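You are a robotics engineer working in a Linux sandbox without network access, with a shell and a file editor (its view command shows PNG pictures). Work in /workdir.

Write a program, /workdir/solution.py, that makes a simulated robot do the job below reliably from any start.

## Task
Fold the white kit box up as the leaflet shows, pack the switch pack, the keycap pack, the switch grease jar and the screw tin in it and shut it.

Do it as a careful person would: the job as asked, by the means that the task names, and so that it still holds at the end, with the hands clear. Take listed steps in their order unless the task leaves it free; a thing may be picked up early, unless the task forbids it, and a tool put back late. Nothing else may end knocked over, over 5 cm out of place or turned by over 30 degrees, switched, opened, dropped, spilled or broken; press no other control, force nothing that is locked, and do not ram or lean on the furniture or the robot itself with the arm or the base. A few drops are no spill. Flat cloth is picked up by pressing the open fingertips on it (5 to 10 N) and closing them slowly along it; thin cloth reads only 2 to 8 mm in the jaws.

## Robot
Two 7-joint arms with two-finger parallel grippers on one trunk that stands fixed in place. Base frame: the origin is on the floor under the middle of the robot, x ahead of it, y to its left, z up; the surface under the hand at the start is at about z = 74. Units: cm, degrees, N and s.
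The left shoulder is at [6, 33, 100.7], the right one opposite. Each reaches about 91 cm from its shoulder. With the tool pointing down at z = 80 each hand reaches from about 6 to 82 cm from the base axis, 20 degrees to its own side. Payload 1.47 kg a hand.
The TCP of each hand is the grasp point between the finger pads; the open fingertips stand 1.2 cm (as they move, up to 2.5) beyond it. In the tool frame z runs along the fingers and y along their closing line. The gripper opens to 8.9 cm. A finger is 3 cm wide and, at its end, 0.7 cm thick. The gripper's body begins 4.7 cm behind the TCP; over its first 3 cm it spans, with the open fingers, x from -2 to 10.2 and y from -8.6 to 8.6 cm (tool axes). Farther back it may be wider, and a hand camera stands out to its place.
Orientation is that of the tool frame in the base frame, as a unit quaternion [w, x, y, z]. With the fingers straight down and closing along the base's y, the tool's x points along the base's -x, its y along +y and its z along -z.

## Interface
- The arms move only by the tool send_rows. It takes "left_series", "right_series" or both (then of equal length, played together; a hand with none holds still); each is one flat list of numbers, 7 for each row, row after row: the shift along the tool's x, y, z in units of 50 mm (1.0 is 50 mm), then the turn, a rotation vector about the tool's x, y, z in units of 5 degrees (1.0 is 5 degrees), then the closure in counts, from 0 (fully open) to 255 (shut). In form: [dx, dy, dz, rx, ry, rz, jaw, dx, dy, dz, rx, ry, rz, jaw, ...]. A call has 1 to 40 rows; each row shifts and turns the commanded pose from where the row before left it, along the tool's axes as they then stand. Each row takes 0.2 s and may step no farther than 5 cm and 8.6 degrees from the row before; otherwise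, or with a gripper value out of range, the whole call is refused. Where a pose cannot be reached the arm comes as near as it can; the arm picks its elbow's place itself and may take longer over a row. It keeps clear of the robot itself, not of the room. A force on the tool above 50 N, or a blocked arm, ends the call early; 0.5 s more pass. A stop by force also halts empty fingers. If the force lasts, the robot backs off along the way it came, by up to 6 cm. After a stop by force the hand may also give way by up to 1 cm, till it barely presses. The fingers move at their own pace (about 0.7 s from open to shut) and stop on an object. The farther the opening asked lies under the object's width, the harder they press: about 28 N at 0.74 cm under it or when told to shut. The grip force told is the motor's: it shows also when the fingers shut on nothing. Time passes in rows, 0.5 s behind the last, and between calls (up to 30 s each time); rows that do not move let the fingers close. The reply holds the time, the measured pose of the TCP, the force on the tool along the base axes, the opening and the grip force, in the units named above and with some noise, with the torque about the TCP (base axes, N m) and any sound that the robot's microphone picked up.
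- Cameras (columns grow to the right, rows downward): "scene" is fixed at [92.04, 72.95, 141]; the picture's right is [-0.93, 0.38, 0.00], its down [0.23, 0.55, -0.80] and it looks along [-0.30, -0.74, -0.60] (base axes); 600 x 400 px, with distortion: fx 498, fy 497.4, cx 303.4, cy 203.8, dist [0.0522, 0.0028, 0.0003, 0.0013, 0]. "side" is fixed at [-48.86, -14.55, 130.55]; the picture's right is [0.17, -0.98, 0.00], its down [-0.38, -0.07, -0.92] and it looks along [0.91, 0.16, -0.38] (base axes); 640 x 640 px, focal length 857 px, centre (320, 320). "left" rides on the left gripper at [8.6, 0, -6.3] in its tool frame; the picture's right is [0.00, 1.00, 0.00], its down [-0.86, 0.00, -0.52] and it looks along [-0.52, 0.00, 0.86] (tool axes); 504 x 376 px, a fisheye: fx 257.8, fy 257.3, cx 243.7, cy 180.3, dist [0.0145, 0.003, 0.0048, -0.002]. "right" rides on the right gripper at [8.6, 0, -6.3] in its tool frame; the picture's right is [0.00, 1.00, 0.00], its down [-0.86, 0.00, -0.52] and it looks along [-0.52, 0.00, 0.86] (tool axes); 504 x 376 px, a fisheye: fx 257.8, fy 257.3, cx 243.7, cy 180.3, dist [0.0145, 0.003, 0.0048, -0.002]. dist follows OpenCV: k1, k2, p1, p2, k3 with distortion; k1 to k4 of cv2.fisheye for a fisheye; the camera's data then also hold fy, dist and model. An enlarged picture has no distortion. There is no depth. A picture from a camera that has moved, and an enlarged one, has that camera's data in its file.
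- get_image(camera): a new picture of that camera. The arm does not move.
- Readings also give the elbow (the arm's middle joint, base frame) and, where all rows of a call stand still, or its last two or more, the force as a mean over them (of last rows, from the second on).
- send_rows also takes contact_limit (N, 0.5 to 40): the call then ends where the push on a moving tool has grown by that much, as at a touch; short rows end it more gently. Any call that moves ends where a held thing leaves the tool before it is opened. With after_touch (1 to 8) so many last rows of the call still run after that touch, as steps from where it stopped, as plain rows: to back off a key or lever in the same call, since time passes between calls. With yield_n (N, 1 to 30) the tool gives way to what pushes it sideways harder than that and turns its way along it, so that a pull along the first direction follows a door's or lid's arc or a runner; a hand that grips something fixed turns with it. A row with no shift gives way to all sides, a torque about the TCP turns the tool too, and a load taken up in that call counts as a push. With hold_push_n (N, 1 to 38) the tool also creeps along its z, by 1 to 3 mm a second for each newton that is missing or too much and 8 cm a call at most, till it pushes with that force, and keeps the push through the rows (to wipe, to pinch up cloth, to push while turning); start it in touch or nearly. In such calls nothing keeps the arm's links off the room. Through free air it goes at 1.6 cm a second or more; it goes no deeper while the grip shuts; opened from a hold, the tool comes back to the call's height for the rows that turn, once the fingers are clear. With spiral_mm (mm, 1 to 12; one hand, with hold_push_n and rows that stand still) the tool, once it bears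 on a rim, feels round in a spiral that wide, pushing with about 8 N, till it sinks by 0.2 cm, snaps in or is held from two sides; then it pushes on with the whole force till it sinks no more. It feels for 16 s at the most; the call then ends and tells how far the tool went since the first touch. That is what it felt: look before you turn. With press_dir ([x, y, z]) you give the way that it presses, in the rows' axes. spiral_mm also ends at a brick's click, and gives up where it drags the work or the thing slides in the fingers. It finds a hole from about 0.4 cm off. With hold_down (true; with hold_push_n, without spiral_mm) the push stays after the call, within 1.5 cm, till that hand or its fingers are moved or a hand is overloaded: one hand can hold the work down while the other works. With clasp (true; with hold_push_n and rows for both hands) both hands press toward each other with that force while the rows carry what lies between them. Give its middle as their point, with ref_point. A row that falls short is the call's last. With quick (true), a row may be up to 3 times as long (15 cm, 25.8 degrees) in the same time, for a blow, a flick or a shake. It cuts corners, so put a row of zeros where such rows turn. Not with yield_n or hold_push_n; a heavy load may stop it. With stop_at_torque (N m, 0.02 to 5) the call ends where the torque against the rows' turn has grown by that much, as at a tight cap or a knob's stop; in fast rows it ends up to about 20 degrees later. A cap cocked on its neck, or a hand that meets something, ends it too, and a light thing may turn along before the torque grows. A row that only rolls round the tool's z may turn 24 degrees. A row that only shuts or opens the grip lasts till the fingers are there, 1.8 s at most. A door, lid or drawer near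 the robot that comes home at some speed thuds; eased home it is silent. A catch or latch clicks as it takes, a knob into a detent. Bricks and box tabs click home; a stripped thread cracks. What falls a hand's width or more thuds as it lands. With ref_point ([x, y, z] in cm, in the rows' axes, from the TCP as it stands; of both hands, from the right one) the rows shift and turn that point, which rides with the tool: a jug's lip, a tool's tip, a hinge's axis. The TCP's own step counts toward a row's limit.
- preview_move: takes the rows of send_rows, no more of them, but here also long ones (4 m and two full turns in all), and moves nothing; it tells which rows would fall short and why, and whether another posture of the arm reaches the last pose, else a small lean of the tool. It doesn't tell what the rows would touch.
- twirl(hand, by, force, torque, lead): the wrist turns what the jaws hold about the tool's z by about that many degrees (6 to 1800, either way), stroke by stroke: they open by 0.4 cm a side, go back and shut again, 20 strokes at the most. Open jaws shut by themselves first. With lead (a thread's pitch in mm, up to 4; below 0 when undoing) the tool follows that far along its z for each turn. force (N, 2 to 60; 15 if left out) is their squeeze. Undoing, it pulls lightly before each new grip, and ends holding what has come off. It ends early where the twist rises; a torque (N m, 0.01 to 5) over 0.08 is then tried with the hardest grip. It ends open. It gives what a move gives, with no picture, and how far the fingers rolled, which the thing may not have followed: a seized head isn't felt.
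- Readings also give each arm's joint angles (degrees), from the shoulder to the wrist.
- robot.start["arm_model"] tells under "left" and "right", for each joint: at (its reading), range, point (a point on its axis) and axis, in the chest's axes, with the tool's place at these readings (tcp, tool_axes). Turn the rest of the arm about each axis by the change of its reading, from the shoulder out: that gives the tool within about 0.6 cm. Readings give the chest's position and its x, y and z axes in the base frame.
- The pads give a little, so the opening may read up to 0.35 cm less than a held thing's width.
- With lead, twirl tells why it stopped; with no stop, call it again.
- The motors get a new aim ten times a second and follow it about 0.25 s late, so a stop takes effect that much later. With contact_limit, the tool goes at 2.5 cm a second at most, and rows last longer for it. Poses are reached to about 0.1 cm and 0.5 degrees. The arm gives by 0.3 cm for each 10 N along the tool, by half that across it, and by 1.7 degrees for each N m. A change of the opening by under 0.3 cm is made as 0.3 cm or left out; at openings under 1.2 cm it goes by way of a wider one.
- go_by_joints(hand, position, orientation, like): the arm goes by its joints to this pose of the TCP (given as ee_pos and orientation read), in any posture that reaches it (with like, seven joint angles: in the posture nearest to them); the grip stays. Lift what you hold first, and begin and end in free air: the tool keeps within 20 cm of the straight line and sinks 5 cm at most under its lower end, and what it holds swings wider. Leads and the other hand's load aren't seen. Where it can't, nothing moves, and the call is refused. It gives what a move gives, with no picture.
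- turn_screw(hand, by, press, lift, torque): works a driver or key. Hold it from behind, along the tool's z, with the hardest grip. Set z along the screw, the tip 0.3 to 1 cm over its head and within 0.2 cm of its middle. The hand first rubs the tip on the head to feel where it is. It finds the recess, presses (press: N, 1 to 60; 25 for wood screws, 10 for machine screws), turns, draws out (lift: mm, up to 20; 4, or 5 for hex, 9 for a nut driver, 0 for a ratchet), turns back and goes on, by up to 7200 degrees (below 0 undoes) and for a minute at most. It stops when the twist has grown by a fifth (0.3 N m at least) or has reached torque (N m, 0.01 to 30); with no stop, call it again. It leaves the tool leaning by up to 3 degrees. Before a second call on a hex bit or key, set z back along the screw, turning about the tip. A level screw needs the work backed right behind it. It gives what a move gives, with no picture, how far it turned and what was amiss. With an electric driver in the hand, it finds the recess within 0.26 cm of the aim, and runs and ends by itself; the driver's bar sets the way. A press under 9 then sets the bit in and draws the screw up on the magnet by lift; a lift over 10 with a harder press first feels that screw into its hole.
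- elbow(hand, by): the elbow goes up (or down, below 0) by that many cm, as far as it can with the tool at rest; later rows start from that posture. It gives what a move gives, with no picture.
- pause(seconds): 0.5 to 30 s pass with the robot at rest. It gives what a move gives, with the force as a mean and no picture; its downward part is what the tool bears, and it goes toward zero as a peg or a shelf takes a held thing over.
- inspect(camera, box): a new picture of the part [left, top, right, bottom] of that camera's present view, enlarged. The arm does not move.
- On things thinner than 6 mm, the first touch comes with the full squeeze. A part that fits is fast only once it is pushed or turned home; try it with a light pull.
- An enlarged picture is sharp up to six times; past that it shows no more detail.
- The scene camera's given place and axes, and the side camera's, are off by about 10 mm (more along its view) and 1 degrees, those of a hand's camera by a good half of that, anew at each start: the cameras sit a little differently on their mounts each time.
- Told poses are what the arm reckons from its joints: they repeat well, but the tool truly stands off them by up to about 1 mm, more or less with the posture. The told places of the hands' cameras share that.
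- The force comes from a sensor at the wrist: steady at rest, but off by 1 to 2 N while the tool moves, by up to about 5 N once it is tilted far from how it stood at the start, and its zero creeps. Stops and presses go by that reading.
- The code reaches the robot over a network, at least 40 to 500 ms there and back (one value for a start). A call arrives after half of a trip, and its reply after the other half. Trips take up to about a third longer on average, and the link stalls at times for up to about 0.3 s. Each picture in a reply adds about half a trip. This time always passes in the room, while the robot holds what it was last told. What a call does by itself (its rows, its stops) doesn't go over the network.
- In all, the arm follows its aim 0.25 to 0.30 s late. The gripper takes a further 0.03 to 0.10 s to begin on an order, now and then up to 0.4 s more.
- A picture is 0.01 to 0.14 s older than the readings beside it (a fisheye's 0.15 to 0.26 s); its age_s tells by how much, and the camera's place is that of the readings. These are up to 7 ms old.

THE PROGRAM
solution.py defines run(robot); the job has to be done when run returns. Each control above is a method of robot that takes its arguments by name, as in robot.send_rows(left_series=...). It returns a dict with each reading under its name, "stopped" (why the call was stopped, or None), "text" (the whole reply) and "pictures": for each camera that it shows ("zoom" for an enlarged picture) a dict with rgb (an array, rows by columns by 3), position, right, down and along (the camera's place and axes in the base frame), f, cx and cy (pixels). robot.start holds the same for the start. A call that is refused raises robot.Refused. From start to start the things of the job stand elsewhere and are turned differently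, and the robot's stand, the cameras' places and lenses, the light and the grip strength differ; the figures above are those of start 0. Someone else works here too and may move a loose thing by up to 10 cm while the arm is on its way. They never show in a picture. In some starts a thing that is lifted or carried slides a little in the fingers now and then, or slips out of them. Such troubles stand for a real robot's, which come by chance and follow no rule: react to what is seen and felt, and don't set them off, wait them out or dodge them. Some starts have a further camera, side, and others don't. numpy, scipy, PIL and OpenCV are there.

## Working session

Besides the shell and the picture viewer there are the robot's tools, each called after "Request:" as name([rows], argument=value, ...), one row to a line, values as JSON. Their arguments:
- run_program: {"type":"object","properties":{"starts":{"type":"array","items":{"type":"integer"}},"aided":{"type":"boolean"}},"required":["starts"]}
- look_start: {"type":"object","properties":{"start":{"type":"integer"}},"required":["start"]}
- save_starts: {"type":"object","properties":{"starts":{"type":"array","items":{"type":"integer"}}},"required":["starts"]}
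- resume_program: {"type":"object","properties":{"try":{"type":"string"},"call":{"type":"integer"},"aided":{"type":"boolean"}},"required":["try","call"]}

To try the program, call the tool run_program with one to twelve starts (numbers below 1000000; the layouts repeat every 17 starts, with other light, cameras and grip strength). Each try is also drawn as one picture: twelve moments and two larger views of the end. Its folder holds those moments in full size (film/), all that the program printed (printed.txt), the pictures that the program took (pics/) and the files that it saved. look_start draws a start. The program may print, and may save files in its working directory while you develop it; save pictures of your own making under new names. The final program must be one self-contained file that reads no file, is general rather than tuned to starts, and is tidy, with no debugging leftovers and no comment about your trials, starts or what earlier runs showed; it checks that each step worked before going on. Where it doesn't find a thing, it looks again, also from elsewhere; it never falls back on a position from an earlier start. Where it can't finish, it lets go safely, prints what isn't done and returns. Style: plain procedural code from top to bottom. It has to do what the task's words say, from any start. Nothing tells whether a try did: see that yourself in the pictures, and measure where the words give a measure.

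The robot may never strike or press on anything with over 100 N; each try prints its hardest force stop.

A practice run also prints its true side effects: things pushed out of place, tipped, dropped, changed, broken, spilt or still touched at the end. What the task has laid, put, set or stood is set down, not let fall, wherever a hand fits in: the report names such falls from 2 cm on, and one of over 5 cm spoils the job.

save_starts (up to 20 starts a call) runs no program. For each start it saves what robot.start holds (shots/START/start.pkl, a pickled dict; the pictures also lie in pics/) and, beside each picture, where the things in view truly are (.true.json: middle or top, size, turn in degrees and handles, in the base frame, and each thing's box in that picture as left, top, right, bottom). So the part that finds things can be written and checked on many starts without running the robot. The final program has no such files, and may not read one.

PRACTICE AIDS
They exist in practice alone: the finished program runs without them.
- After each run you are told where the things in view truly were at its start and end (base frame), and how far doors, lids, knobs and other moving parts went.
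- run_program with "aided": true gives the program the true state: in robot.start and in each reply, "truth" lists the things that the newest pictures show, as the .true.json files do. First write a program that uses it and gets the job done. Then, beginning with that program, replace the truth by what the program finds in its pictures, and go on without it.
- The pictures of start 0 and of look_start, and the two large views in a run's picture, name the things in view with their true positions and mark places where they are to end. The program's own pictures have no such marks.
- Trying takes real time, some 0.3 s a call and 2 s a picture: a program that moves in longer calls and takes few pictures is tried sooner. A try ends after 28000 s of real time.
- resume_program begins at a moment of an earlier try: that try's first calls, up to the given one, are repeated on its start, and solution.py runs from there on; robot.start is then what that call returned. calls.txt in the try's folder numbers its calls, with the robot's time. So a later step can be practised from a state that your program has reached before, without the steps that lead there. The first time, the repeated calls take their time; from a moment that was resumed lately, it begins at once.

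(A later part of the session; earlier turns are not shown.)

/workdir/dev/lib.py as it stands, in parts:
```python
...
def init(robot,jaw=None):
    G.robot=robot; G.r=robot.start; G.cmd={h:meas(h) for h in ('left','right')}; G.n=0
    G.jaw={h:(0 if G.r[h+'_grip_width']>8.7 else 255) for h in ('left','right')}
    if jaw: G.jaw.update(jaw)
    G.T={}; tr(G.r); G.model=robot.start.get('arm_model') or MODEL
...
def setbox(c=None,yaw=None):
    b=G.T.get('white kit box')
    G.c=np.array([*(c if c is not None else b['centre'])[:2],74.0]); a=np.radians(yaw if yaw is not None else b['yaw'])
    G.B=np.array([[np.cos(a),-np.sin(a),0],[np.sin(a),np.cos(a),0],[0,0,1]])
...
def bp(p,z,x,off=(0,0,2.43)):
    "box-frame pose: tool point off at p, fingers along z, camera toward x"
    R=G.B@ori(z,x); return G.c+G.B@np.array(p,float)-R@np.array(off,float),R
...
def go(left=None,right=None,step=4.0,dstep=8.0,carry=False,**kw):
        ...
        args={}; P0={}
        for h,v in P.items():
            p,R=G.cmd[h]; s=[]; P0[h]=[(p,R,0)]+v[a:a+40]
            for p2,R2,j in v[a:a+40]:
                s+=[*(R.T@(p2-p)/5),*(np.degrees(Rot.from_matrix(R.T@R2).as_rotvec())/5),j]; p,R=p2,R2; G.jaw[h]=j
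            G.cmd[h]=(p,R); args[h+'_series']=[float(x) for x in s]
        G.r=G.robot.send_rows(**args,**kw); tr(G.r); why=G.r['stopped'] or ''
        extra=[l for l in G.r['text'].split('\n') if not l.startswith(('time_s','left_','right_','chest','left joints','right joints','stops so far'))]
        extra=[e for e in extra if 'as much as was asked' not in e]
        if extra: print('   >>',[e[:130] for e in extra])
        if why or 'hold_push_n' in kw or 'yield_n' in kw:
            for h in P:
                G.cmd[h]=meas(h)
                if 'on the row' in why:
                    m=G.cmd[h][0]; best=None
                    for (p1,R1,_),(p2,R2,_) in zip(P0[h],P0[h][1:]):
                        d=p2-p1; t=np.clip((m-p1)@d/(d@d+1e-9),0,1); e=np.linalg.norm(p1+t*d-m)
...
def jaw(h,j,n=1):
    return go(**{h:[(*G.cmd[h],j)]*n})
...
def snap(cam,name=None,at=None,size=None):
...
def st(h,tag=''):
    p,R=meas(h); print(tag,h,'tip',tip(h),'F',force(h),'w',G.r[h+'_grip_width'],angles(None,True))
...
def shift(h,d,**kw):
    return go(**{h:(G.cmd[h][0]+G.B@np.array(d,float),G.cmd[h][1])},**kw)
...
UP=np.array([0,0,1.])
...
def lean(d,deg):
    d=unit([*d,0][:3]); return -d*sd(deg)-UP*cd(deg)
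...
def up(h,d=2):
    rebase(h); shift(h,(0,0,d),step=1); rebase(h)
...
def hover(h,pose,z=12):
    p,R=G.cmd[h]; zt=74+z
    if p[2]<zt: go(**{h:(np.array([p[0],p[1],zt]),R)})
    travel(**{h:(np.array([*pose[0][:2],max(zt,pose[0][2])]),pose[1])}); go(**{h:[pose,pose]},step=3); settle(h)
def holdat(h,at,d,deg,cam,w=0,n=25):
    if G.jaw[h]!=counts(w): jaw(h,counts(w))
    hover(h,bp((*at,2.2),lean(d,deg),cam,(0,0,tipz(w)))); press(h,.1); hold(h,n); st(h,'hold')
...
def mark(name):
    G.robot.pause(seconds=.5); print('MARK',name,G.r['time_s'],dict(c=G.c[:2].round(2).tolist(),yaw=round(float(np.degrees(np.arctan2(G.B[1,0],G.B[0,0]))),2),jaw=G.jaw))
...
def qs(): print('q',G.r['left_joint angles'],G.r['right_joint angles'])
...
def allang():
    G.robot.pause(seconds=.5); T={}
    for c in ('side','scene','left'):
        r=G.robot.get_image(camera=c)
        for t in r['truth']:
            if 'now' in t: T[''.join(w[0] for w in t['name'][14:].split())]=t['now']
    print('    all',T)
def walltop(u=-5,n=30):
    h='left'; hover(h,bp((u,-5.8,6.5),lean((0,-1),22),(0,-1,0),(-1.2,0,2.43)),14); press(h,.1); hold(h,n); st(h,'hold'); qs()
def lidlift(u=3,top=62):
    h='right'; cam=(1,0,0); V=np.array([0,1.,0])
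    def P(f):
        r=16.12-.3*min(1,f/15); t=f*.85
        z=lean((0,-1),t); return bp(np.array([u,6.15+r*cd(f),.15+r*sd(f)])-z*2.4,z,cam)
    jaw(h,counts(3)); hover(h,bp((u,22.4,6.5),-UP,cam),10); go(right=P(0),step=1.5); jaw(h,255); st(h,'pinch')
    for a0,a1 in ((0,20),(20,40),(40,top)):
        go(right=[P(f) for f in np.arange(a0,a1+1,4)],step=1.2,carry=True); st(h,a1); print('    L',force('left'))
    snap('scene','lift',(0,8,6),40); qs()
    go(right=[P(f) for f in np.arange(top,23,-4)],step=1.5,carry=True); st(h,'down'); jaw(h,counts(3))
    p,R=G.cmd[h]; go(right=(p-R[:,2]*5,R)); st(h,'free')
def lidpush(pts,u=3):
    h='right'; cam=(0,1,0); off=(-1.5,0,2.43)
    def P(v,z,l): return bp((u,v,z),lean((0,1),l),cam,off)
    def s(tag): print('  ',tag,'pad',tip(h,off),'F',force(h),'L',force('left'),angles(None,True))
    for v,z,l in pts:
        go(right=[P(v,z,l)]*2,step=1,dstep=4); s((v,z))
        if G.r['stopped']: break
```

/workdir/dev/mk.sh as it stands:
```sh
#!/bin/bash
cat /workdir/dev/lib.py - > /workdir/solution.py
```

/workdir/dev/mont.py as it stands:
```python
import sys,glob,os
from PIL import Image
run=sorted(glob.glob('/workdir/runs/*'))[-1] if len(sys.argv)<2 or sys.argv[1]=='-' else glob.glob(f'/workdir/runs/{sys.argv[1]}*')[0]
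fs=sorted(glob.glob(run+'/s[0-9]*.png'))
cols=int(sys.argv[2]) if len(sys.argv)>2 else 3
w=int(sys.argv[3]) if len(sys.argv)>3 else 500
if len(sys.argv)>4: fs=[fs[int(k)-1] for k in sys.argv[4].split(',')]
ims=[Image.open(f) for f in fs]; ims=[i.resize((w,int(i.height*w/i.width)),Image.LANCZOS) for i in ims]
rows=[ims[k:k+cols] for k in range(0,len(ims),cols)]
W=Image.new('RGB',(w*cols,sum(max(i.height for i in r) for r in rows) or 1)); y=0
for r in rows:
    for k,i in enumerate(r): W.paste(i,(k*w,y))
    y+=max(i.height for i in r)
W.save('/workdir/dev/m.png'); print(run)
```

Request:
resume_program(try="033_start7", call=214, aided=true)

```text
start 7: the program ran to its end; ended at 466 s after 52 calls; force stops 0; side effects: none; picture: runs/035_start7/film.png
truly, at the start (base frame, cm): white kit box middle [44.2, -10.4, 74.1], turned -136.0 degrees; switch pack middle [61.3, 1.4, 74.9], turned -37.0 degrees; white kit box inside top [44.3, -10.5, 74.3], turned -136.0 degrees; keycap pack middle [64.4, 8.9, 74.8], turned 129.0 degrees; switch grease jar middle [72.3, 13.4, 75.0], turned -65.0 degrees; screw tin middle [78.7, 18.2, 74.8], turned -49.0 degrees; white kit box right back ear middle [41.2, -25.3, 74.1], turned to 0.0 degrees (shut 90.0, open 0.0); white kit box back wall middle [50.2, -16.5, 74.1], turned to -0.0 degrees (shut 90.0, open 0.0); white kit box right side middle [35.2, -19.2, 74.1], turned to 0.0 degrees (shut 90.0, open 0.0); white kit box right lid wing middle [47.8, -30.5, 74.1], turned to 0.0 degrees (shut 90.0, open 0.0); white kit box lid middle [55.8, -22.3, 74.1], turned to -0.0 degrees (shut 90.0, open 0.0); white kit box front wall middle [38.2, -4.3, 74.1], turned to -0.0 degrees (shut 90.0, open 0.0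); white kit box right front ear middle [29.1, -12.9, 74.1], turned to -0.0 degrees (shut 90.0, open 0.0); white kit box wall top middle [36.3, -2.3, 74.1], turned to -0.0 degrees (shut 90.0, open 0.0); white kit box left back ear middle [59.1, -7.7, 74.1], turned to 0.0 degrees (shut 90.0, open 0.0); white kit box left side middle [53.2, -1.6, 74.1], turned to 0.0 degrees (shut 90.0, open 0.0)
truly, at the end (base frame, cm): white kit box middle [40.1, -10.6, 74.2], turned -136.0 degrees; switch pack middle [61.3, 1.4, 74.9], turned -37.0 degrees; white kit box inside top [40.2, -10.7, 74.3], turned -136.0 degrees; keycap pack middle [64.4, 8.9, 74.8], turned 129.0 degrees; switch grease jar middle [72.3, 13.4, 75.0], turned -65.0 degrees; screw tin middle [78.7, 18.2, 74.8], turned -49.0 degrees; white kit box left front ear middle [41.3, -1.3, 76.6], turned to 89.6 degrees (shut 90.0, open 0.0); white kit box wall top middle [36.0, -6.4, 79.0], turned to 80.6 degrees (shut 90.0, open 0.0); white kit box front wall middle [35.8, -6.1, 76.6], turned to 89.5 degrees (shut 90.0, open 0.0); white kit box inner wall middle [36.3, -6.6, 76.7], turned to 98.4 degrees (shut 90.0, open 0.0); white kit box right back ear middle [39.2, -20.6, 76.6], turned to 72.3 degrees (shut 90.0, open 0.0); white kit box left side middle [47.4, -3.5, 76.6], turned to 88.7 degrees (shut 90.0, open 0.0); white kit box right side middle [32.7, -17.6, 76.6], turned to 88.7 degrees (shut 90.0, open 0.0); white kit box right front ear middle [30.8, -11.4, 76.6], turned to 89.6 degrees (shut 90.0, open 0.0); white kit box back wall middle [46.0, -16.8, 74.2], turned to -0.1 degrees (shut 90.0, open 0.0); white kit box left back ear middle [50.1, -10.0, 76.6], turned to 73.4 degrees (shut 90.0, open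 0.0)
truly, parts that move: white kit box right back ear turns from 90 (shut) to 0 (open) degrees: 0 at the start, 0 to 72.5 on the way, 72.3 at the end; white kit box back wall turns from 90 (shut) to 0 (open) degrees: -0 at the start, -2.1 to 12.4 on the way, -0.1 at the end; white kit box right side turns from 90 (shut) to 0 (open) degrees: 0 at the start, 0 to 88.8 on the way, 88.7 at the end; white kit box right lid wing turns from 90 (shut) to 0 (open) degrees: 0 at the start, 0 to 81.1 on the way, 81.1 at the end; white kit box lid turns from 90 (shut) to 0 (open) degrees: -0 at the start, -0 to 53.6 on the way, 16.6 at the end; white kit box front wall turns from 90 (shut) to 0 (open) degrees: -0 at the start, -0 to 90.6 on the way, 89.5 at the end; white kit box right front ear turns from 90 (shut) to 0 (open) degrees: -0 at the start, -0 to 89.6 on the way, 89.6 at the end; white kit box wall top turns from 90 (shut) to 0 (open) degrees: -0 at the start, -0 to 80.6 on the way, 80.6 at the end
```

```bash
cd /workdir; cat runs/035*/log.txt; python3 dev/mont.py - 3 520
```

```text
hold left tip [-4.98 -7.07  4.7 ] F [-0.85 -0.15 28.8 ] w 0.0 wt=80 fw=90 iw=98 ls=89 rlw=81 lf=87 lbe=73 rs=89
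q [124.5, 30.2, -69.9, 140.2, 80.8, 21.3, 122.7] [7.5, 0.0, -5.9, 131.5, -0.3, 48.5, 137.7]
pinch right tip [ 3.01 22.19  2.47] F [-0.18 -2.62  0.3 ] w 0.28 lf=89 wt=80 fw=90 iw=98 rlw=81 ls=89 llw=84 bw=-1 lbe=73
20 right tip [ 3.06 20.67  7.97] F [-1.25  3.87  0.5 ] w 0.28 lf=86 wt=80 fw=90 iw=98 l=8 rlw=81 ls=89 llw=84 bw=10 lbe=73
    L [-0.17 -3.47 30.6 ]
40 right tip [ 3.13 17.15 12.32] F [-0.18  2.97  0.7 ] w 0.32 lf=76 wt=80 fw=90 iw=98 l=31 rlw=81 ls=89 llw=84 bw=12 rbe=72
    L [-0.16 -3.89 30.7 ]
62 right tip [ 3.1  12.3  15.31] F [ 0.97  1.99 -0.5 ] w 0.28 lf=68 wt=80 fw=91 iw=98 l=54 rlw=81 ls=89 rbe=72 bw=12 llw=84
    L [-0.39 -8.7  33.6 ]
snap 1 lift lf=68 lfe=91 wt=80 fw=91 iw=98 l=54 rlw=81 ls=89 rbe=72 bw=12
q [125.1, 29.7, -70.5, 140.8, 80.3, 21.3, 123.0] [133.3, 67.9, -92.4, 147.4, 29.2, 36.3, 153.0]
down right tip [ 2.96 19.57  9.33] F [-0.08  0.92  0.  ] w 0.32 lf=78 lfe=90 wt=81 fw=90 iw=98 l=29 rlw=81 ls=89 llw=84 bw=1
free right tip [ 3.01 17.67 13.94] F [-0.5   0.35  0.3 ] w 3.0 lfe=90 wt=81 fw=90 iw=98 lf=78 ls=89 rlw=81 l=23 lbe=73 llw=84
snap 2 free lfe=90 wt=81 fw=90 iw=98 lf=78 ls=89 l=23 rlw=81 lbe=73 llw=84
   >> ['the right wrist leant on something, up to 22 N']
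   >> ['the right wrist leant on something, up to 44 N', 'hardest press of base, trunk or arm so far: 34 N', 'stopped in row 2 (right hand): the arm was blocked; the commanded pose is now the measured one']
q [124.1, 29.9, -69.4, 140.3, 81.5, 20.7, 122.0] [31.7, 31.9, -44.5, 97.6, 35.7, 83.8, 20.7]
   >> ['the right wrist leant on something, up to 28 N', 'hardest press of base, trunk or arm so far: 34 N']
   (19, 5) pad [ 3.03 19.33  4.91] F [-0.57  0.56  1.  ] L [-0.06 -0.92  0.1 ] lf=122 lfe=90 wt=81 fw=90 iw=98 l=8 rlw=81 ls=89 llw=84 bw=-2
   >> ['hardest press of base, trunk or arm so far: 34 N']
   (16.5, 8) pad [ 2.97 16.78  7.83] F [-0.43  0.42 -0.1 ] L [-0.14 -0.28  0.  ] lfe=90 lf=88 wt=81 fw=90 iw=98 l=16 rlw=81 ls=89 llw=84
   >> ['hardest press of base, trunk or arm so far: 34 N']
   (13, 10.5) pad [ 3.   13.29 10.35] F [-0.08  0.49  0.  ] L [-0.14 -0.28  0.  ] lfe=90 wt=81 fw=90 iw=98 lf=87 l=17 ls=89 rlw=81 rbe=72
   >> ['hardest press of base, trunk or arm so far: 34 N']
   (9, 12) pad [ 2.92  9.24 11.87] F [-0.01  0.57 -0.3 ] L [-0.28 -0.29 -0.4 ] lfe=90 wt=81 fw=90 iw=98 ls=89 rbe=72 l=17 rlw=81 lf=87
   >> ['hardest press of base, trunk or arm so far: 34 N']
   (6, 12.5) pad [ 2.94  6.31 12.36] F [0.07 0.35 0.  ] L [ 0.07 -0.21 -0.2 ] lfe=90 wt=81 fw=90 iw=98 ls=89 rbe=72 rlw=81 l=17 lbe=73
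snap 3 up lfe=90 wt=81 fw=90 iw=98 ls=89 rbe=72 bw=-0 rlw=81 l=17 lf=87
    all {'lfe': 89.6, 'wt': 80.6, 'fw': 89.5, 'iw': 98.4, 'ls': 88.7, 'rbe': 72.3, 'bw': -0.1, 'rlw': 81.1, 'l': 16.6, 'lf': 87.1}
   >> ['hardest press of base, trunk or arm so far: 34 N']
   (2, 11.5) pad [ 2.88  2.31 11.32] F [-0.14  0.28 -0.1 ] L [-0.07 -0.35 -0.1 ] lfe=90 wt=81 fw=90 iw=98 ls=89 rbe=72 rs=89 lbe=73 rlw=81
   >> ['hardest press of base, trunk or arm so far: 34 N']
   (0, 10) pad [2.9  0.29 9.8 ] F [-0.64  0.2   0.1 ] L [ 0.   -0.14 -0.1 ] lfe=90 wt=81 fw=90 iw=98 ls=89 rbe=72 rs=89 lbe=73 l=17
snap 4 half lfe=90 wt=81 fw=90 iw=98 ls=89 rbe=72 rs=89 bw=-0 lbe=73 l=17
    all {'lfe': 89.6, 'wt': 80.6, 'fw': 89.5, 'iw': 98.4, 'ls': 88.7, 'rbe': 72.3, 'rs': 88.7, 'bw': -0.1, 'lbe': 73.4, 'l': 16.6}
   >> ['hardest press of base, trunk or arm so far: 34 N']
   (-0.7, 8.8) pad [ 2.89 -0.38  8.58] F [0.07 0.35 0.3 ] L [-0.49 -0.08 -0.2 ] lfe=90 wt=81 fw=90 iw=98 rbe=72 ls=89 rs=89 lbe=73 l=17
snap 5 near lfe=90 wt=81 fw=90 iw=98 rbe=72 ls=89 rs=89 bw=-0 lbe=73 l=17
    all {'lfe': 89.6, 'wt': 80.6, 'fw': 89.5, 'iw': 98.4, 'rbe': 72.3, 'ls': 88.7, 'rs': 88.7, 'bw': -0.1, 'lbe': 73.4, 'l': 16.6}
q [124.3, 29.8, -69.5, 140.3, 81.2, 20.7, 122.2] [62.3, -4.3, -36.0, 142.3, 9.4, 44.5, 65.7]
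/workdir/runs/035_start7
```

View /workdir/dev/m.png

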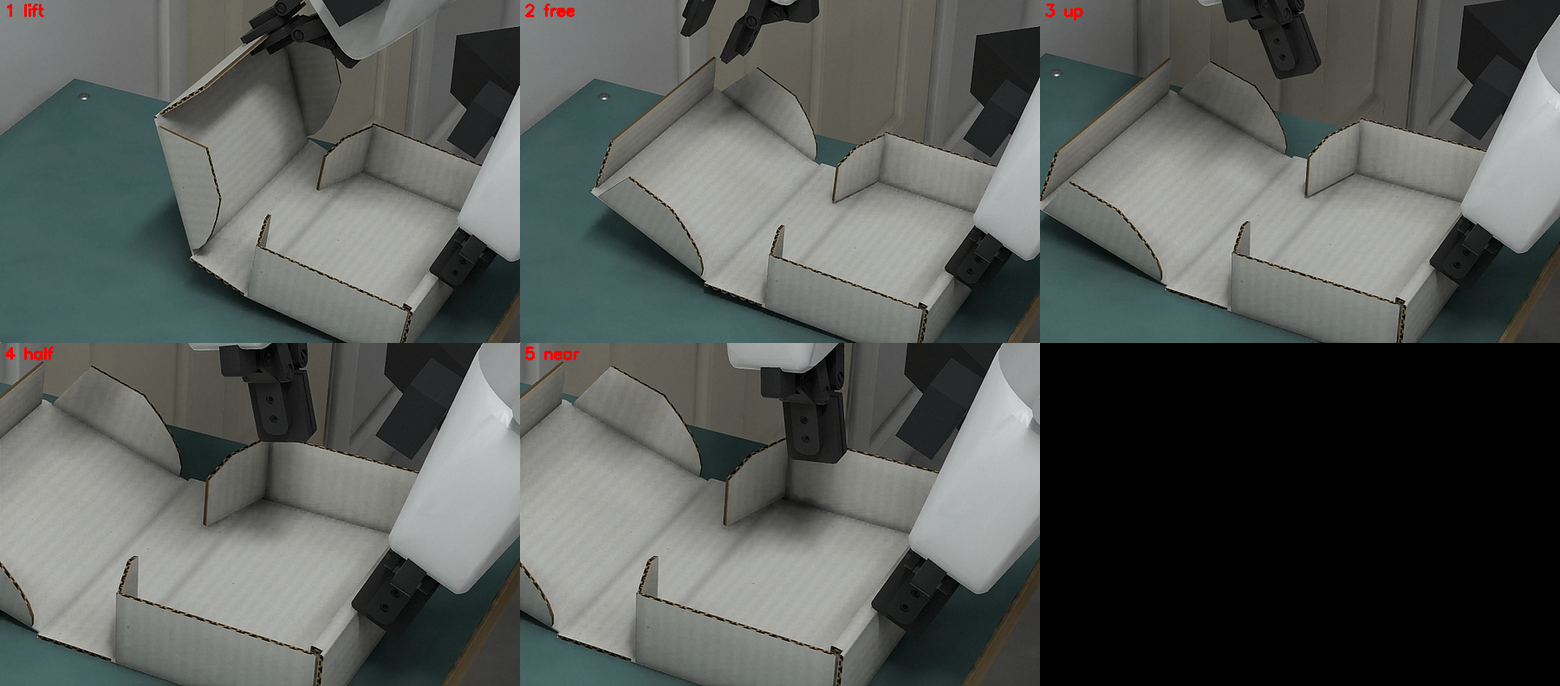

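```bash
cd /workdir; python3 - <<'E'
s=open('dev/lib.py').read()
s=s.replace("h='right'; cam=(1,0,0); V=np.array([0,1.,0])","h='right'; cam=(-1,0,0); V=np.array([0,1.,0])").replace("r=16.12-.3*min(1,f/15); t=f*.85","r=16.1-.15*min(1,f/15); t=f*.85")
s=s.replace("extra=[e for e in extra if 'as much as was asked' not in e]","extra=[e for e in extra if 'as much as was asked' not in e and 'hardest press of' not in e]")
open('dev/lib.py','w').write(s)
E
dev/mk.sh <<'E'
def run(robot):
    init(robot,dict(left=255,right=255)); setbox((40.0,-10.55),-135.7)
    up('right',8); hover('right',bp((3,22,12),-UP,(-1,0,0)))
    holdat('left',(-2,1),(-.3,-1),25,(-1,0,0),n=25); qs()
    lidlift(top=60); snap('scene','free',(0,8,6),40); qs()
    jaw('right',255); hover('right',bp((3,23.5,1),-UP,(0,1,0),(-1.5,0,2.43)),16); qs(); st('right','behind')
    lidpush([(20.5,1.5,0),(19,6,0),(16.5,10,0),(13,12.8,0),(10,13,0),(7,13,0),(5.5,13,0)]); snap('scene','up',(0,4,6),36); allang()
    lidpush([(8,10,10),(7.5,6,10),(6.6,5.5,10)]); snap('scene','wall',(0,4,6),36); allang()
    lidpush([(12,9,0),(20,11,0)]); shift('right',(0,0,10)); up('left',10); mark('wall'); snap('scene','rest',(0,4,6),36); allang(); qs()
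E
```

```text
(no output)
```

Request:
resume_program(try="033_start7", call=214, aided=true)

```text
start 7: the program ran to its end; ended at 471 s after 59 calls; force stops 0; side effects: none; picture: runs/036_start7/film.png
truly, at the start (base frame, cm): white kit box middle [44.2, -10.4, 74.1], turned -136.0 degrees; switch pack middle [61.3, 1.4, 74.9], turned -37.0 degrees; white kit box inside top [44.3, -10.5, 74.3], turned -136.0 degrees; keycap pack middle [64.4, 8.9, 74.8], turned 129.0 degrees; switch grease jar middle [72.3, 13.4, 75.0], turned -65.0 degrees; screw tin middle [78.7, 18.2, 74.8], turned -49.0 degrees; white kit box right back ear middle [41.2, -25.3, 74.1], turned to 0.0 degrees (shut 90.0, open 0.0); white kit box back wall middle [50.2, -16.5, 74.1], turned to -0.0 degrees (shut 90.0, open 0.0); white kit box right side middle [35.2, -19.2, 74.1], turned to 0.0 degrees (shut 90.0, open 0.0); white kit box right lid wing middle [47.8, -30.5, 74.1], turned to 0.0 degrees (shut 90.0, open 0.0); white kit box lid middle [55.8, -22.3, 74.1], turned to -0.0 degrees (shut 90.0, open 0.0); white kit box front wall middle [38.2, -4.3, 74.1], turned to -0.0 degrees (shut 90.0, open 0.0); white kit box right front ear middle [29.1, -12.9, 74.1], turned to -0.0 degrees (shut 90.0, open 0.0); white kit box wall top middle [36.3, -2.3, 74.1], turned to -0.0 degrees (shut 90.0, open 0.0); white kit box left back ear middle [59.1, -7.7, 74.1], turned to 0.0 degrees (shut 90.0, open 0.0); white kit box left side middle [53.2, -1.6, 74.1], turned to 0.0 degrees (shut 90.0, open 0.0)
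truly, at the end (base frame, cm): white kit box middle [39.8, -10.2, 74.2], turned -137.0 degrees; switch pack middle [61.3, 1.4, 74.9], turned -37.0 degrees; white kit box inside top [39.9, -10.3, 74.3], turned -137.0 degrees; keycap pack middle [64.4, 8.9, 74.8], turned 129.0 degrees; switch grease jar middle [72.3, 13.4, 75.0], turned -65.0 degrees; screw tin middle [78.7, 18.2, 74.8], turned -49.0 degrees; white kit box wall top middle [35.8, -5.9, 79.0], turned to 90.0 degrees (shut 90.0, open 0.0); white kit box inner wall middle [36.0, -6.2, 76.6], turned to 89.1 degrees (shut 90.0, open 0.0); white kit box front wall middle [35.6, -5.6, 76.6], turned to 89.4 degrees (shut 90.0, open 0.0); white kit box left front ear middle [41.1, -0.9, 76.6], turned to 89.6 degrees (shut 90.0, open 0.0); white kit box left side middle [47.2, -3.1, 76.6], turned to 89.2 degrees (shut 90.0, open 0.0); white kit box left back ear middle [49.8, -9.7, 76.7], turned to 73.6 degrees (shut 90.0, open 0.0); white kit box lid flap middle [50.4, -21.3, 85.5], turned to 68.8 degrees (shut 90.0, open 0.0); white kit box back wall middle [45.7, -16.4, 74.2], turned to -1.3 degrees (shut 90.0, open 0.0); white kit box right back ear middle [38.8, -20.2, 76.7], turned to 72.3 degrees (shut 90.0, open 0.0); white kit box right side middle [32.4, -17.1, 76.6], turned to 89.2 degrees (shut 90.0, open 0.0)
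truly, parts that move: white kit box right back ear turns from 90 (shut) to 0 (open) degrees: 0 at the start, 0 to 72.6 on the way, 72.3 at the end; white kit box back wall turns from 90 (shut) to 0 (open) degrees: -0 at the start, -1.3 to 12.4 on the way, -1.3 at the end; white kit box right side turns from 90 (shut) to 0 (open) degrees: 0 at the start, 0 to 89.2 on the way, 89.2 at the end; white kit box right lid wing turns from 90 (shut) to 0 (open) degrees: 0 at the start, 0 to 81.1 on the way, 72.7 at the end; white kit box lid turns from 90 (shut) to 0 (open) degrees: -0 at the start, -0 to 117.3 on the way, 63.8 at the end; white kit box front wall turns from 90 (shut) to 0 (open) degrees: -0 at the start, -0 to 90.6 on the way, 89.4 at the end; white kit box right front ear turns from 90 (shut) to 0 (open) degrees: -0 at the start, -0 to -0 on the way, -0 at the end; white kit box wall top turns from 90 (shut) to 0 (open) degrees: -0 at the start, -0 to 90 on the way, 90 at the end
```

```bash
cd /workdir; cat runs/036*/log.txt; python3 dev/mont.py - 3 520
```

```text
hold left tip [-2.02  0.61  1.54] F [ 2.31  1.94 24.  ] w 0.0 iw=96 wt=83 fw=89 ls=89 lbe=73 lf=87 rbe=72 rs=89 rlw=81
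q [92.6, 32.5, -40.9, 123.5, 75.4, 21.7, 34.2] [-7.6, 6.8, 13.5, 123.3, -2.1, 50.1, -37.3]
pinch right tip [ 3.02 22.06  2.58] F [-0.68 -2.27  0.1 ] w 0.32 lf=88 iw=95 wt=84 fw=89 ls=89 lbe=73 rlw=81 bw=-1 rbe=72
20 right tip [ 3.06 20.64  7.99] F [-1.16  2.39  0.1 ] w 0.32 lf=85 iw=92 wt=87 fw=90 l=8 ls=89 lbe=73 rlw=81 bw=9 rbe=72
    L [ 1.45 -2.67 24.8 ]
40 right tip [ 3.07 17.21 12.52] F [-0.82  3.31  0.9 ] w 0.32 lf=76 iw=91 wt=88 fw=90 ls=89 l=31 lbe=73 bw=11 rlw=81 rbe=72
    L [ 1.31 -2.81 24.8 ]
   >> ['the left wrist leant on something, up to 7 N']
60 right tip [ 3.07 12.35 15.43] F [-0.01  0.85 -2.4 ] w 0.32 lf=66 iw=91 wt=88 fw=91 ls=89 l=54 lbe=74 bw=12 rlw=81 rbe=73
    L [ 0.8  -7.34 28.3 ]
snap 1 lift lf=66 iw=91 wt=88 fw=91 lfe=91 ls=89 l=54 lbe=74 bw=12 rlw=81
q [92.7, 32.0, -40.8, 124.3, 75.8, 21.3, 33.7] [16.1, -5.9, 24.0, 143.3, -61.5, 58.2, 38.1]
down right tip [ 2.97 19.91  8.87] F [-1.56 -0.02 -0.1 ] w 0.32 lf=78 iw=90 wt=90 fw=89 lfe=90 l=27 ls=89 lbe=74 rlw=81 bw=1
free right tip [ 3.   18.13 13.59] F [-0.21  0.21 -0.3 ] w 3.0 iw=90 wt=90 fw=89 lfe=90 ls=89 lbe=74 lf=78 rbe=72 rs=89
snap 2 free iw=90 wt=90 fw=89 lfe=90 ls=89 lbe=74 lf=78 bw=-0 rbe=72 rs=89
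q [92.4, 32.5, -40.9, 123.5, 75.3, 21.8, 34.2] [6.7, -4.6, 9.9, 137.6, -27.4, 40.3, -7.7]
q [92.3, 32.5, -40.9, 123.5, 75.3, 21.8, 34.1] [1.2, 22.3, 1.8, 123.0, -1.7, 35.0, 49.8]
behind right tip [ 3.02 24.98  1.  ] F [-0.5   0.06  0.3 ] w 0.0 iw=90 wt=90 fw=89 lf=78 lfe=90 ls=89 lbe=74 l=23 rbe=72
   (20.5, 1.5) pad [ 3.02 20.64  1.58] F [0.88 2.91 0.8 ] L [ 0.11  2.83 23.3 ] lf=78 iw=90 wt=90 fw=89 l=27 lfe=90 ls=89 lbe=74 bw=-1 rlw=81
   (19, 6) pad [ 3.04 19.04  6.08] F [-0.22  0.63 -0.1 ] L [ 0.15 -0.99 24.8 ] lf=78 iw=90 wt=90 fw=89 l=35 lfe=90 ls=89 lbe=74 bw=5 rlw=81
   (16.5, 10) pad [ 3.05 16.55 10.07] F [-0.29  0.85 -0.3 ] L [ 0.11 -2.9  25.8 ] lf=78 iw=90 wt=90 fw=90 lfe=90 l=44 ls=89 lbe=74 bw=9 rlw=81
   (13, 12.8) pad [ 3.07 13.1  12.89] F [ 0.19  1.91 -0.3 ] L [-0.   -5.45 26.8 ] lf=78 iw=90 wt=90 fw=90 lfe=91 ls=89 l=59 lbe=74 bw=11 rlw=81
   (10, 13) pad [ 3.06 10.07 13.1 ] F [-0.94  1.61 -0.2 ] L [ 0.34 -4.38 26.4 ] lf=78 iw=90 wt=90 fw=90 lfe=91 l=76 ls=89 lbe=74 bw=11 rlw=81
   (7, 13) pad [ 3.04  7.07 13.1 ] F [-0.8   1.76 -0.3 ] L [ 0.05 -3.82 25.7 ] lf=78 iw=90 wt=90 fw=90 lfe=91 l=92 ls=89 lbe=74 bw=11 rlw=81
   (5.5, 13) pad [ 3.01  6.12 13.51] F [ 2.7  10.78  6.  ] L [-0.32 -8.91 28.8 ] lf=78 iw=90 wt=90 fw=91 lfe=91 l=93 ls=89 lbe=80 bw=12 rlw=81
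snap 3 up lf=78 iw=90 wt=90 fw=91 lfe=91 l=93 ls=89 lbe=81 bw=12 rlw=81
    all {'lf': 78.4, 'iw': 89.5, 'wt': 89.6, 'fw': 90.6, 'lfe': 90.8, 'l': 92.7, 'ls': 89.2, 'lbe': 84.8, 'bw': 12.4, 'rlw': 80.9}
   (8, 10) pad [ 2.97  8.18 10.29] F [-0.39  2.75  2.7 ] L [-0.75  3.1  24.7 ] lf=78 iw=89 wt=90 l=98 fw=89 lfe=90 ls=89 lbe=74 bw=7 rlw=79
   (7.5, 6) pad [2.85 7.93 6.55] F [0.84 6.73 8.6 ] L [-1.16  2.53 24.8 ] l=113 iw=89 wt=90 lf=68 fw=89 lfe=90 ls=89 lbe=74 rbe=72 rlw=74
   (6.6, 5.5) pad [2.86 7.7  6.35] F [ 3.33 16.73 10.7 ] L [-1.32 -1.93 26.4 ] l=117 iw=89 wt=90 fw=89 lf=58 lfe=90 ls=89 rbe=72 lbe=74 rlw=73
snap 4 wall l=117 iw=89 wt=90 fw=89 lf=58 lfe=90 ls=89 rbe=72 lbe=74 rlw=73
    all {'l': 117.3, 'iw': 89.1, 'wt': 90.0, 'fw': 89.3, 'lf': 57.3, 'lfe': 89.6, 'ls': 89.2, 'rbe': 72.4, 'lbe': 73.7, 'rlw': 72.7}
   (12, 9) pad [ 3.05 12.07  9.09] F [-0.36  0.49  0.3 ] L [-1.13  0.13 25.6 ] lf=69 iw=89 wt=90 l=79 fw=89 lfe=90 ls=89 lbe=74 bw=2 rlw=73
   (20, 11) pad [ 3.09 20.08 11.04] F [-0.36  0.21 -0.1 ] L [-0.86  0.84 25.8 ] iw=89 wt=90 fw=89 lfe=90 ls=89 lf=69 lbe=74 rbe=72 l=64
MARK wall 468.1 {'c': [40.0, -10.55], 'yaw': -135.7, 'jaw': {'left': 255, 'right': 255}}
snap 5 rest wt=90 iw=89 fw=89 lfe=90 ls=89 lbe=74 lf=69 bw=-1 rbe=72 rs=89
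    all {'wt': 90.0, 'iw': 89.1, 'fw': 89.4, 'lfe': 89.6, 'ls': 89.2, 'lbe': 73.6, 'lf': 68.8, 'bw': -1.3, 'rbe': 72.3, 'rs': 89.2}
q [105.7, 18.9, -55.9, 129.0, 53.8, 23.3, 50.5] [4.3, 0.3, 1.4, 115.4, 0.4, 64.5, 51.2]
/workdir/runs/036_start7
```

View /workdir/dev/m.png

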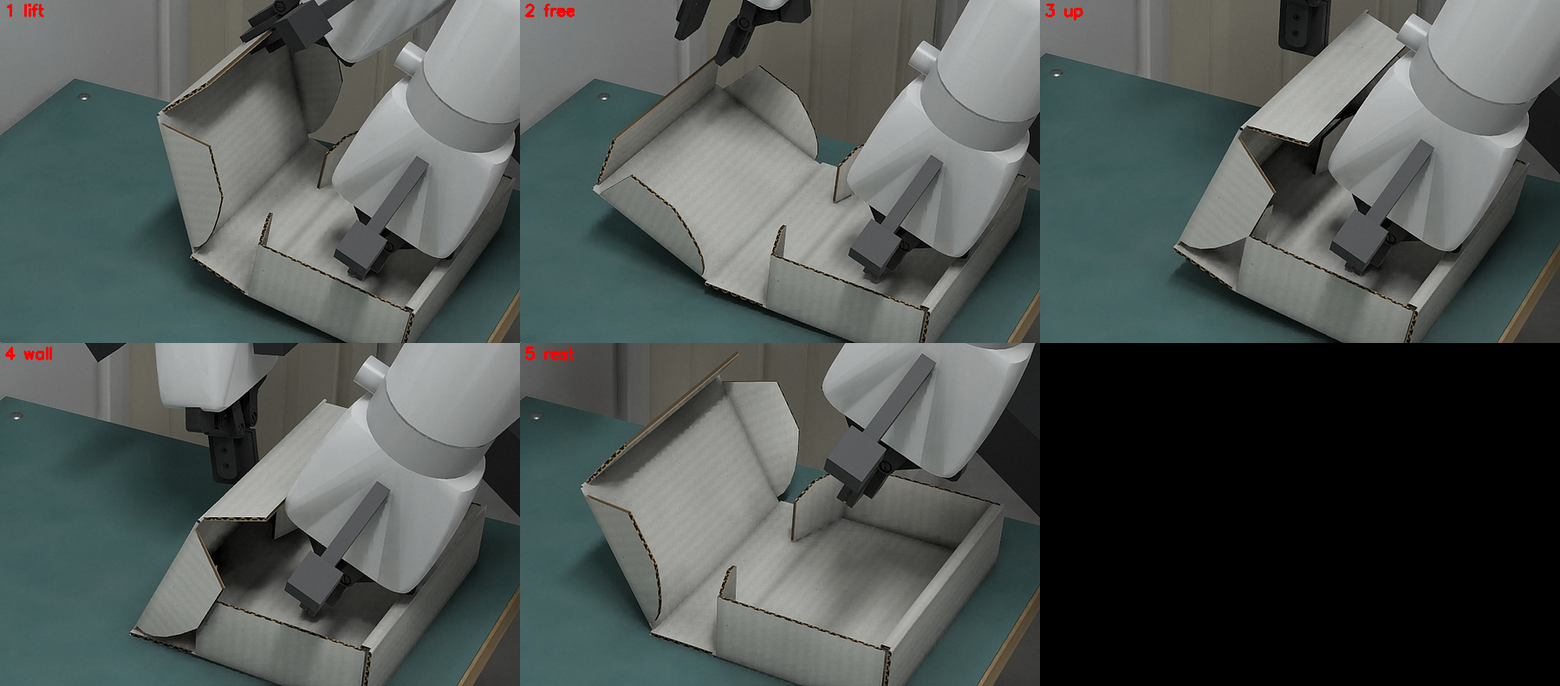

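```bash
cd /workdir; dev/mk.sh <<'E'
def run(robot):
    init(robot,dict(left=255,right=255)); setbox((40.0,-10.55),-135.7)
    up('right',8); hover('right',bp((6,22,12),-UP,(-1,0,0)))
    holdat('left',(-4,0.5),(-.5,-1),16,(0,-1,0),n=25); qs()
    lidlift(u=6,top=68); snap('scene','free',(0,8,6),40); qs()
    jaw('right',255); hover('right',bp((3,22.5,5.5),lean((0,1),12),(0,1,0),(-1.5,0,2.43)),17); qs(); st('right','behind')
    up('left',10); mark('wall'); snap('scene','rest',(0,4,6),36); allang()
    walltop(n=20)
    lidpush([(19,6,15),(15,8,20),(11,9,20),(8,9,20),(6,9,20)]); snap('scene','up',(0,4,6),36); allang()
    lidpush([(4,8.6,20),(2.8,7.7,20)]); snap('scene','wall',(0,0,6),30); allang()
    lidpush([(2.2,7.0,20)]); snap('scene','wall',(0,0,6),30); allang(); qs()
E
```

```text
(no output)
```

Request:
resume_program(try="033_start7", call=214, aided=true)

```text
start 7: the program ran to its end; ended at 477 s after 67 calls; force stops 0; side effects: parts box roll is still touched; picture: runs/037_start7/film.png
truly, at the start (base frame, cm): white kit box middle [44.2, -10.4, 74.1], turned -136.0 degrees; switch pack middle [61.3, 1.4, 74.9], turned -37.0 degrees; white kit box inside top [44.3, -10.5, 74.3], turned -136.0 degrees; keycap pack middle [64.4, 8.9, 74.8], turned 129.0 degrees; switch grease jar middle [72.3, 13.4, 75.0], turned -65.0 degrees; screw tin middle [78.7, 18.2, 74.8], turned -49.0 degrees; white kit box right back ear middle [41.2, -25.3, 74.1], turned to 0.0 degrees (shut 90.0, open 0.0); white kit box back wall middle [50.2, -16.5, 74.1], turned to -0.0 degrees (shut 90.0, open 0.0); white kit box right side middle [35.2, -19.2, 74.1], turned to 0.0 degrees (shut 90.0, open 0.0); white kit box right lid wing middle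 [47.8, -30.5, 74.1], turned to 0.0 degrees (shut 90.0, open 0.0); white kit box lid middle [55.8, -22.3, 74.1], turned to -0.0 degrees (shut 90.0, open 0.0); white kit box front wall middle [38.2, -4.3, 74.1], turned to -0.0 degrees (shut 90.0, open 0.0); white kit box right front ear middle [29.1, -12.9, 74.1], turned to -0.0 degrees (shut 90.0, open 0.0); white kit box wall top middle [36.3, -2.3, 74.1], turned to -0.0 degrees (shut 90.0, open 0.0); white kit box left back ear middle [59.1, -7.7, 74.1], turned to 0.0 degrees (shut 90.0, open 0.0); white kit box left side middle [53.2, -1.6, 74.1], turned to 0.0 degrees (shut 90.0, open 0.0)
truly, at the end (base frame, cm): white kit box middle [40.0, -10.5, 74.2], turned -136.0 degrees; switch pack middle [61.3, 1.4, 74.9], turned -37.0 degrees; white kit box inside top [40.1, -10.7, 74.3], turned -136.0 degrees; keycap pack middle [64.4, 8.9, 74.8], turned 129.0 degrees; switch grease jar middle [72.3, 13.4, 75.0], turned -65.0 degrees; screw tin middle [78.7, 18.2, 74.8], turned -49.0 degrees; white kit box left front ear middle [41.1, -1.3, 76.6], turned to 89.7 degrees (shut 90.0, open 0.0); white kit box wall top middle [35.8, -6.3, 79.0], turned to 80.6 degrees (shut 90.0, open 0.0); white kit box front wall middle [35.6, -6.1, 76.6], turned to 89.5 degrees (shut 90.0, open 0.0); white kit box inner wall middle [36.1, -6.6, 76.7], turned to 98.5 degrees (shut 90.0, open 0.0); white kit box right back ear middle [39.2, -20.6, 76.7], turned to 72.4 degrees (shut 90.0, open 0.0); white kit box back wall middle [46.0, -16.7, 74.3], turned to -0.1 degrees (shut 90.0, open 0.0); white kit box left side middle [47.2, -3.4, 76.6], turned to 88.7 degrees (shut 90.0, open 0.0); white kit box right side middle [32.7, -17.7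, 76.6], turned to 88.7 degrees (shut 90.0, open 0.0); white kit box left back ear middle [50.0, -9.9, 76.7], turned to 73.6 degrees (shut 90.0, open 0.0); white kit box right front ear middle [30.7, -11.5, 76.6], turned to 89.7 degrees (shut 90.0, open 0.0)
truly, parts that move: white kit box right back ear turns from 90 (shut) to 0 (open) degrees: 0 at the start, 0 to 74.1 on the way, 72.4 at the end; white kit box back wall turns from 90 (shut) to 0 (open) degrees: -0 at the start, -0.2 to 15.8 on the way, -0.1 at the end; white kit box right side turns from 90 (shut) to 0 (open) degrees: 0 at the start, 0 to 88.7 on the way, 88.7 at the end; white kit box right lid wing turns from 90 (shut) to 0 (open) degrees: 0 at the start, 0 to 81.1 on the way, 81.1 at the end; white kit box lid turns from 90 (shut) to 0 (open) degrees: -0 at the start, -0 to 49.8 on the way, 21.8 at the end; white kit box front wall turns from 90 (shut) to 0 (open) degrees: -0 at the start, -0 to 89.5 on the way, 89.5 at the end; white kit box right front ear turns from 90 (shut) to 0 (open) degrees: -0 at the start, -0 to 89.7 on the way, 89.7 at the end; white kit box wall top turns from 90 (shut) to 0 (open) degrees: -0 at the start, -0 to 80.6 on the way, 80.6 at the end
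```

```bash
cd /workdir; cat runs/037*/log.txt; python3 dev/mont.py - 3 520
```

```text
hold left tip [-4.01  0.5   0.67] F [ 0.38  3.4  22.8 ] w 0.0 ls=89 iw=99 fw=90 wt=80 lbe=73 lf=87 rbe=72 rlw=81 rs=89
q [99.6, 43.8, -56.4, 118.3, 74.4, 40.8, 130.3] [-9.0, 2.5, 12.3, 128.6, -0.7, 48.6, -40.7]
pinch right tip [ 5.98 22.2   2.48] F [ 0.09 -1.2   0.1 ] w 0.28 ls=89 lf=89 iw=99 rlw=81 fw=90 wt=80 lbe=73 rbe=72
20 right tip [ 5.99 20.47  7.81] F [-2.05 -0.1  -1.4 ] w 0.28 ls=89 lf=84 iw=99 fw=90 wt=80 lbe=73 rlw=81 l=11 bw=12 rbe=72
    L [ 0.32  2.76 23.2 ]
40 right tip [ 5.98 16.87 12.04] F [-2.86 -3.36 -6.7 ] w 0.32 ls=88 lf=73 iw=99 lbe=74 fw=90 wt=80 rlw=81 bw=14 l=34 rbe=73
    L [ 0.39  2.41 23.9 ]
   >> ['right hand out of reach, approached as far as the arm can: row 7 (row 7: the arm would meet the other arm; short by 0.6 cm and 2.0', 'the left wrist leant on something, up to 22 N']
68 right tip [ 6.03 12.02 15.79] F [-1.82 -1.3  -8.8 ] w 0.36 ls=88 lf=67 lbe=75 iw=99 fw=90 wt=80 rlw=81 bw=16 l=50 rbe=74
    L [ 4.98  3.24 30.1 ]
snap 1 lift ls=88 lf=67 lfe=90 lbe=75 iw=99 fw=90 wt=80 rlw=81 bw=16 l=50
q [99.9, 43.1, -57.2, 118.2, 72.6, 41.7, 131.8] [9.7, -13.3, 30.6, 149.5, -58.9, 55.5, 37.1]
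   >> ['the right wrist leant on something, up to 27 N']
down right tip [ 5.89 20.64  7.6 ] F [-2.71 -3.78 -1.4 ] w 0.32 ls=89 lfe=90 lf=79 iw=99 fw=90 wt=80 lbe=74 rlw=81 l=19 bw=6
free right tip [ 5.99 19.52 12.32] F [-0.71 -0.01  0.1 ] w 3.0 ls=89 lfe=90 iw=99 fw=90 wt=80 lbe=74 bw=2 lf=78 rlw=81 rbe=72
snap 2 free ls=89 lfe=90 iw=99 fw=90 wt=80 lbe=74 bw=2 lf=78 rlw=81 rbe=72
q [99.3, 43.5, -56.0, 118.4, 74.3, 40.4, 130.4] [2.1, -5.8, 8.6, 140.6, -19.7, 37.9, -19.0]
   settle right 1.99
q [99.3, 43.5, -56.0, 118.4, 74.2, 40.4, 130.4] [0.0, 21.8, -0.1, 114.0, 10.9, 53.4, 38.1]
behind right tip [ 3.05 24.06  5.13] F [-0.36  0.35  0.1 ] w 0.0 lf=78 ls=89 lfe=90 iw=99 fw=90 wt=80 lbe=74 bw=2 l=20 rlw=81
MARK wall 446.1 {'c': [40.0, -10.55], 'yaw': -135.7, 'jaw': {'left': 255, 'right': 255}}
snap 3 rest lf=78 wt=80 l=20 lfe=90 ls=89 iw=99 fw=90 rlw=81 lbe=74 bw=2
    all {'lf': 78.5, 'wt': 80.4, 'l': 20.0, 'lfe': 89.9, 'ls': 88.6, 'iw': 98.6, 'fw': 89.5, 'rlw': 81.1, 'lbe': 73.7, 'bw': 1.6}
hold left tip [-5.05 -6.96  4.74] F [-0.99  0.13 19.3 ] w 0.0 lf=78 lfe=90 wt=80 fw=90 iw=98 l=20 ls=89 rlw=81 lbe=74 llw=84
q [120.9, 26.1, -66.0, 140.3, 75.4, 17.8, 125.4] [0.0, 21.8, -0.1, 114.0, 10.9, 53.4, 38.1]
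   (19, 6) pad [ 3.05 19.16  6.  ] F [-0.59  1.97  0.9 ] L [-0.92  0.06 18.8 ] lf=128 lfe=90 wt=80 fw=90 iw=98 l=24 rlw=81 ls=89 llw=84
   (15, 8) pad [ 2.99 15.04  7.97] F [ 0.07  0.35 -0.4 ] L [-0.56 -0.29 18.8 ] lfe=90 wt=80 lf=87 fw=90 iw=98 l=22 rlw=81 ls=89 rbe=72
   (11, 9) pad [ 3.05 11.04  8.95] F [-0.22  0.49 -0.2 ] L [-1.06 -0.37 18.7 ] lfe=90 wt=81 fw=90 iw=98 lf=87 l=22 rlw=81 ls=89 rbe=72
   (8, 9) pad [2.99 8.05 9.03] F [-0.36  0.35 -0.1 ] L [-0.77 -0.36 19.  ] lfe=90 wt=81 fw=90 iw=98 rbe=72 ls=89 l=22 rlw=81 lf=87
   (6, 9) pad [3.05 6.03 8.98] F [-0.43  0.28  0.1 ] L [-1.27  0.13 19.5 ] lfe=90 wt=81 fw=90 iw=98 rbe=72 ls=89 l=22 rlw=81 lbe=74
snap 4 up lfe=90 wt=81 fw=90 iw=98 rbe=72 ls=89 bw=-0 l=22 rlw=81 lbe=74
    all {'lfe': 89.7, 'wt': 80.6, 'fw': 89.5, 'iw': 98.5, 'rbe': 72.4, 'ls': 88.7, 'bw': -0.2, 'l': 21.8, 'rlw': 81.1, 'lbe': 73.7}
   (4, 8.6) pad [3.03 4.05 8.66] F [ 0.28  0.29 -0.1 ] L [-0.78 -0.08 19.5 ] lfe=90 wt=81 fw=90 iw=98 rbe=72 ls=89 rs=89 l=22 lbe=74
   (2.8, 7.7) pad [3.08 2.83 7.77] F [-0.07  0.07  0.1 ] L [-1.06  0.2  19.6 ] lfe=90 wt=81 fw=90 iw=98 rbe=72 ls=89 rs=89 lbe=74 l=22
snap 5 wall lfe=90 wt=81 fw=90 iw=98 rbe=72 bw=-0 ls=89 rs=89 lbe=74 l=22
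    all {'lfe': 89.7, 'wt': 80.6, 'fw': 89.5, 'iw': 98.5, 'rbe': 72.4, 'bw': -0.1, 'ls': 88.7, 'rs': 88.7, 'lbe': 73.6, 'l': 21.8}
   (2.2, 7.0) pad [3.08 2.22 7.06] F [-0.    0.28 -0.3 ] L [-0.85  0.27 19.1 ] lfe=90 wt=81 fw=90 iw=98 rbe=72 ls=89 rs=89 lbe=74 l=22
snap 6 wall lfe=90 wt=81 fw=90 iw=98 rbe=72 bw=-0 ls=89 rs=89 lbe=74 l=22
    all {'lfe': 89.7, 'wt': 80.6, 'fw': 89.5, 'iw': 98.5, 'rbe': 72.4, 'bw': -0.1, 'ls': 88.7, 'rs': 88.7, 'lbe': 73.6, 'l': 21.8}
q [120.9, 26.0, -66.0, 140.4, 75.6, 17.6, 125.3] [8.4, 4.8, 9.4, 136.2, 22.3, 50.8, 47.3]
/workdir/runs/037_start7
```

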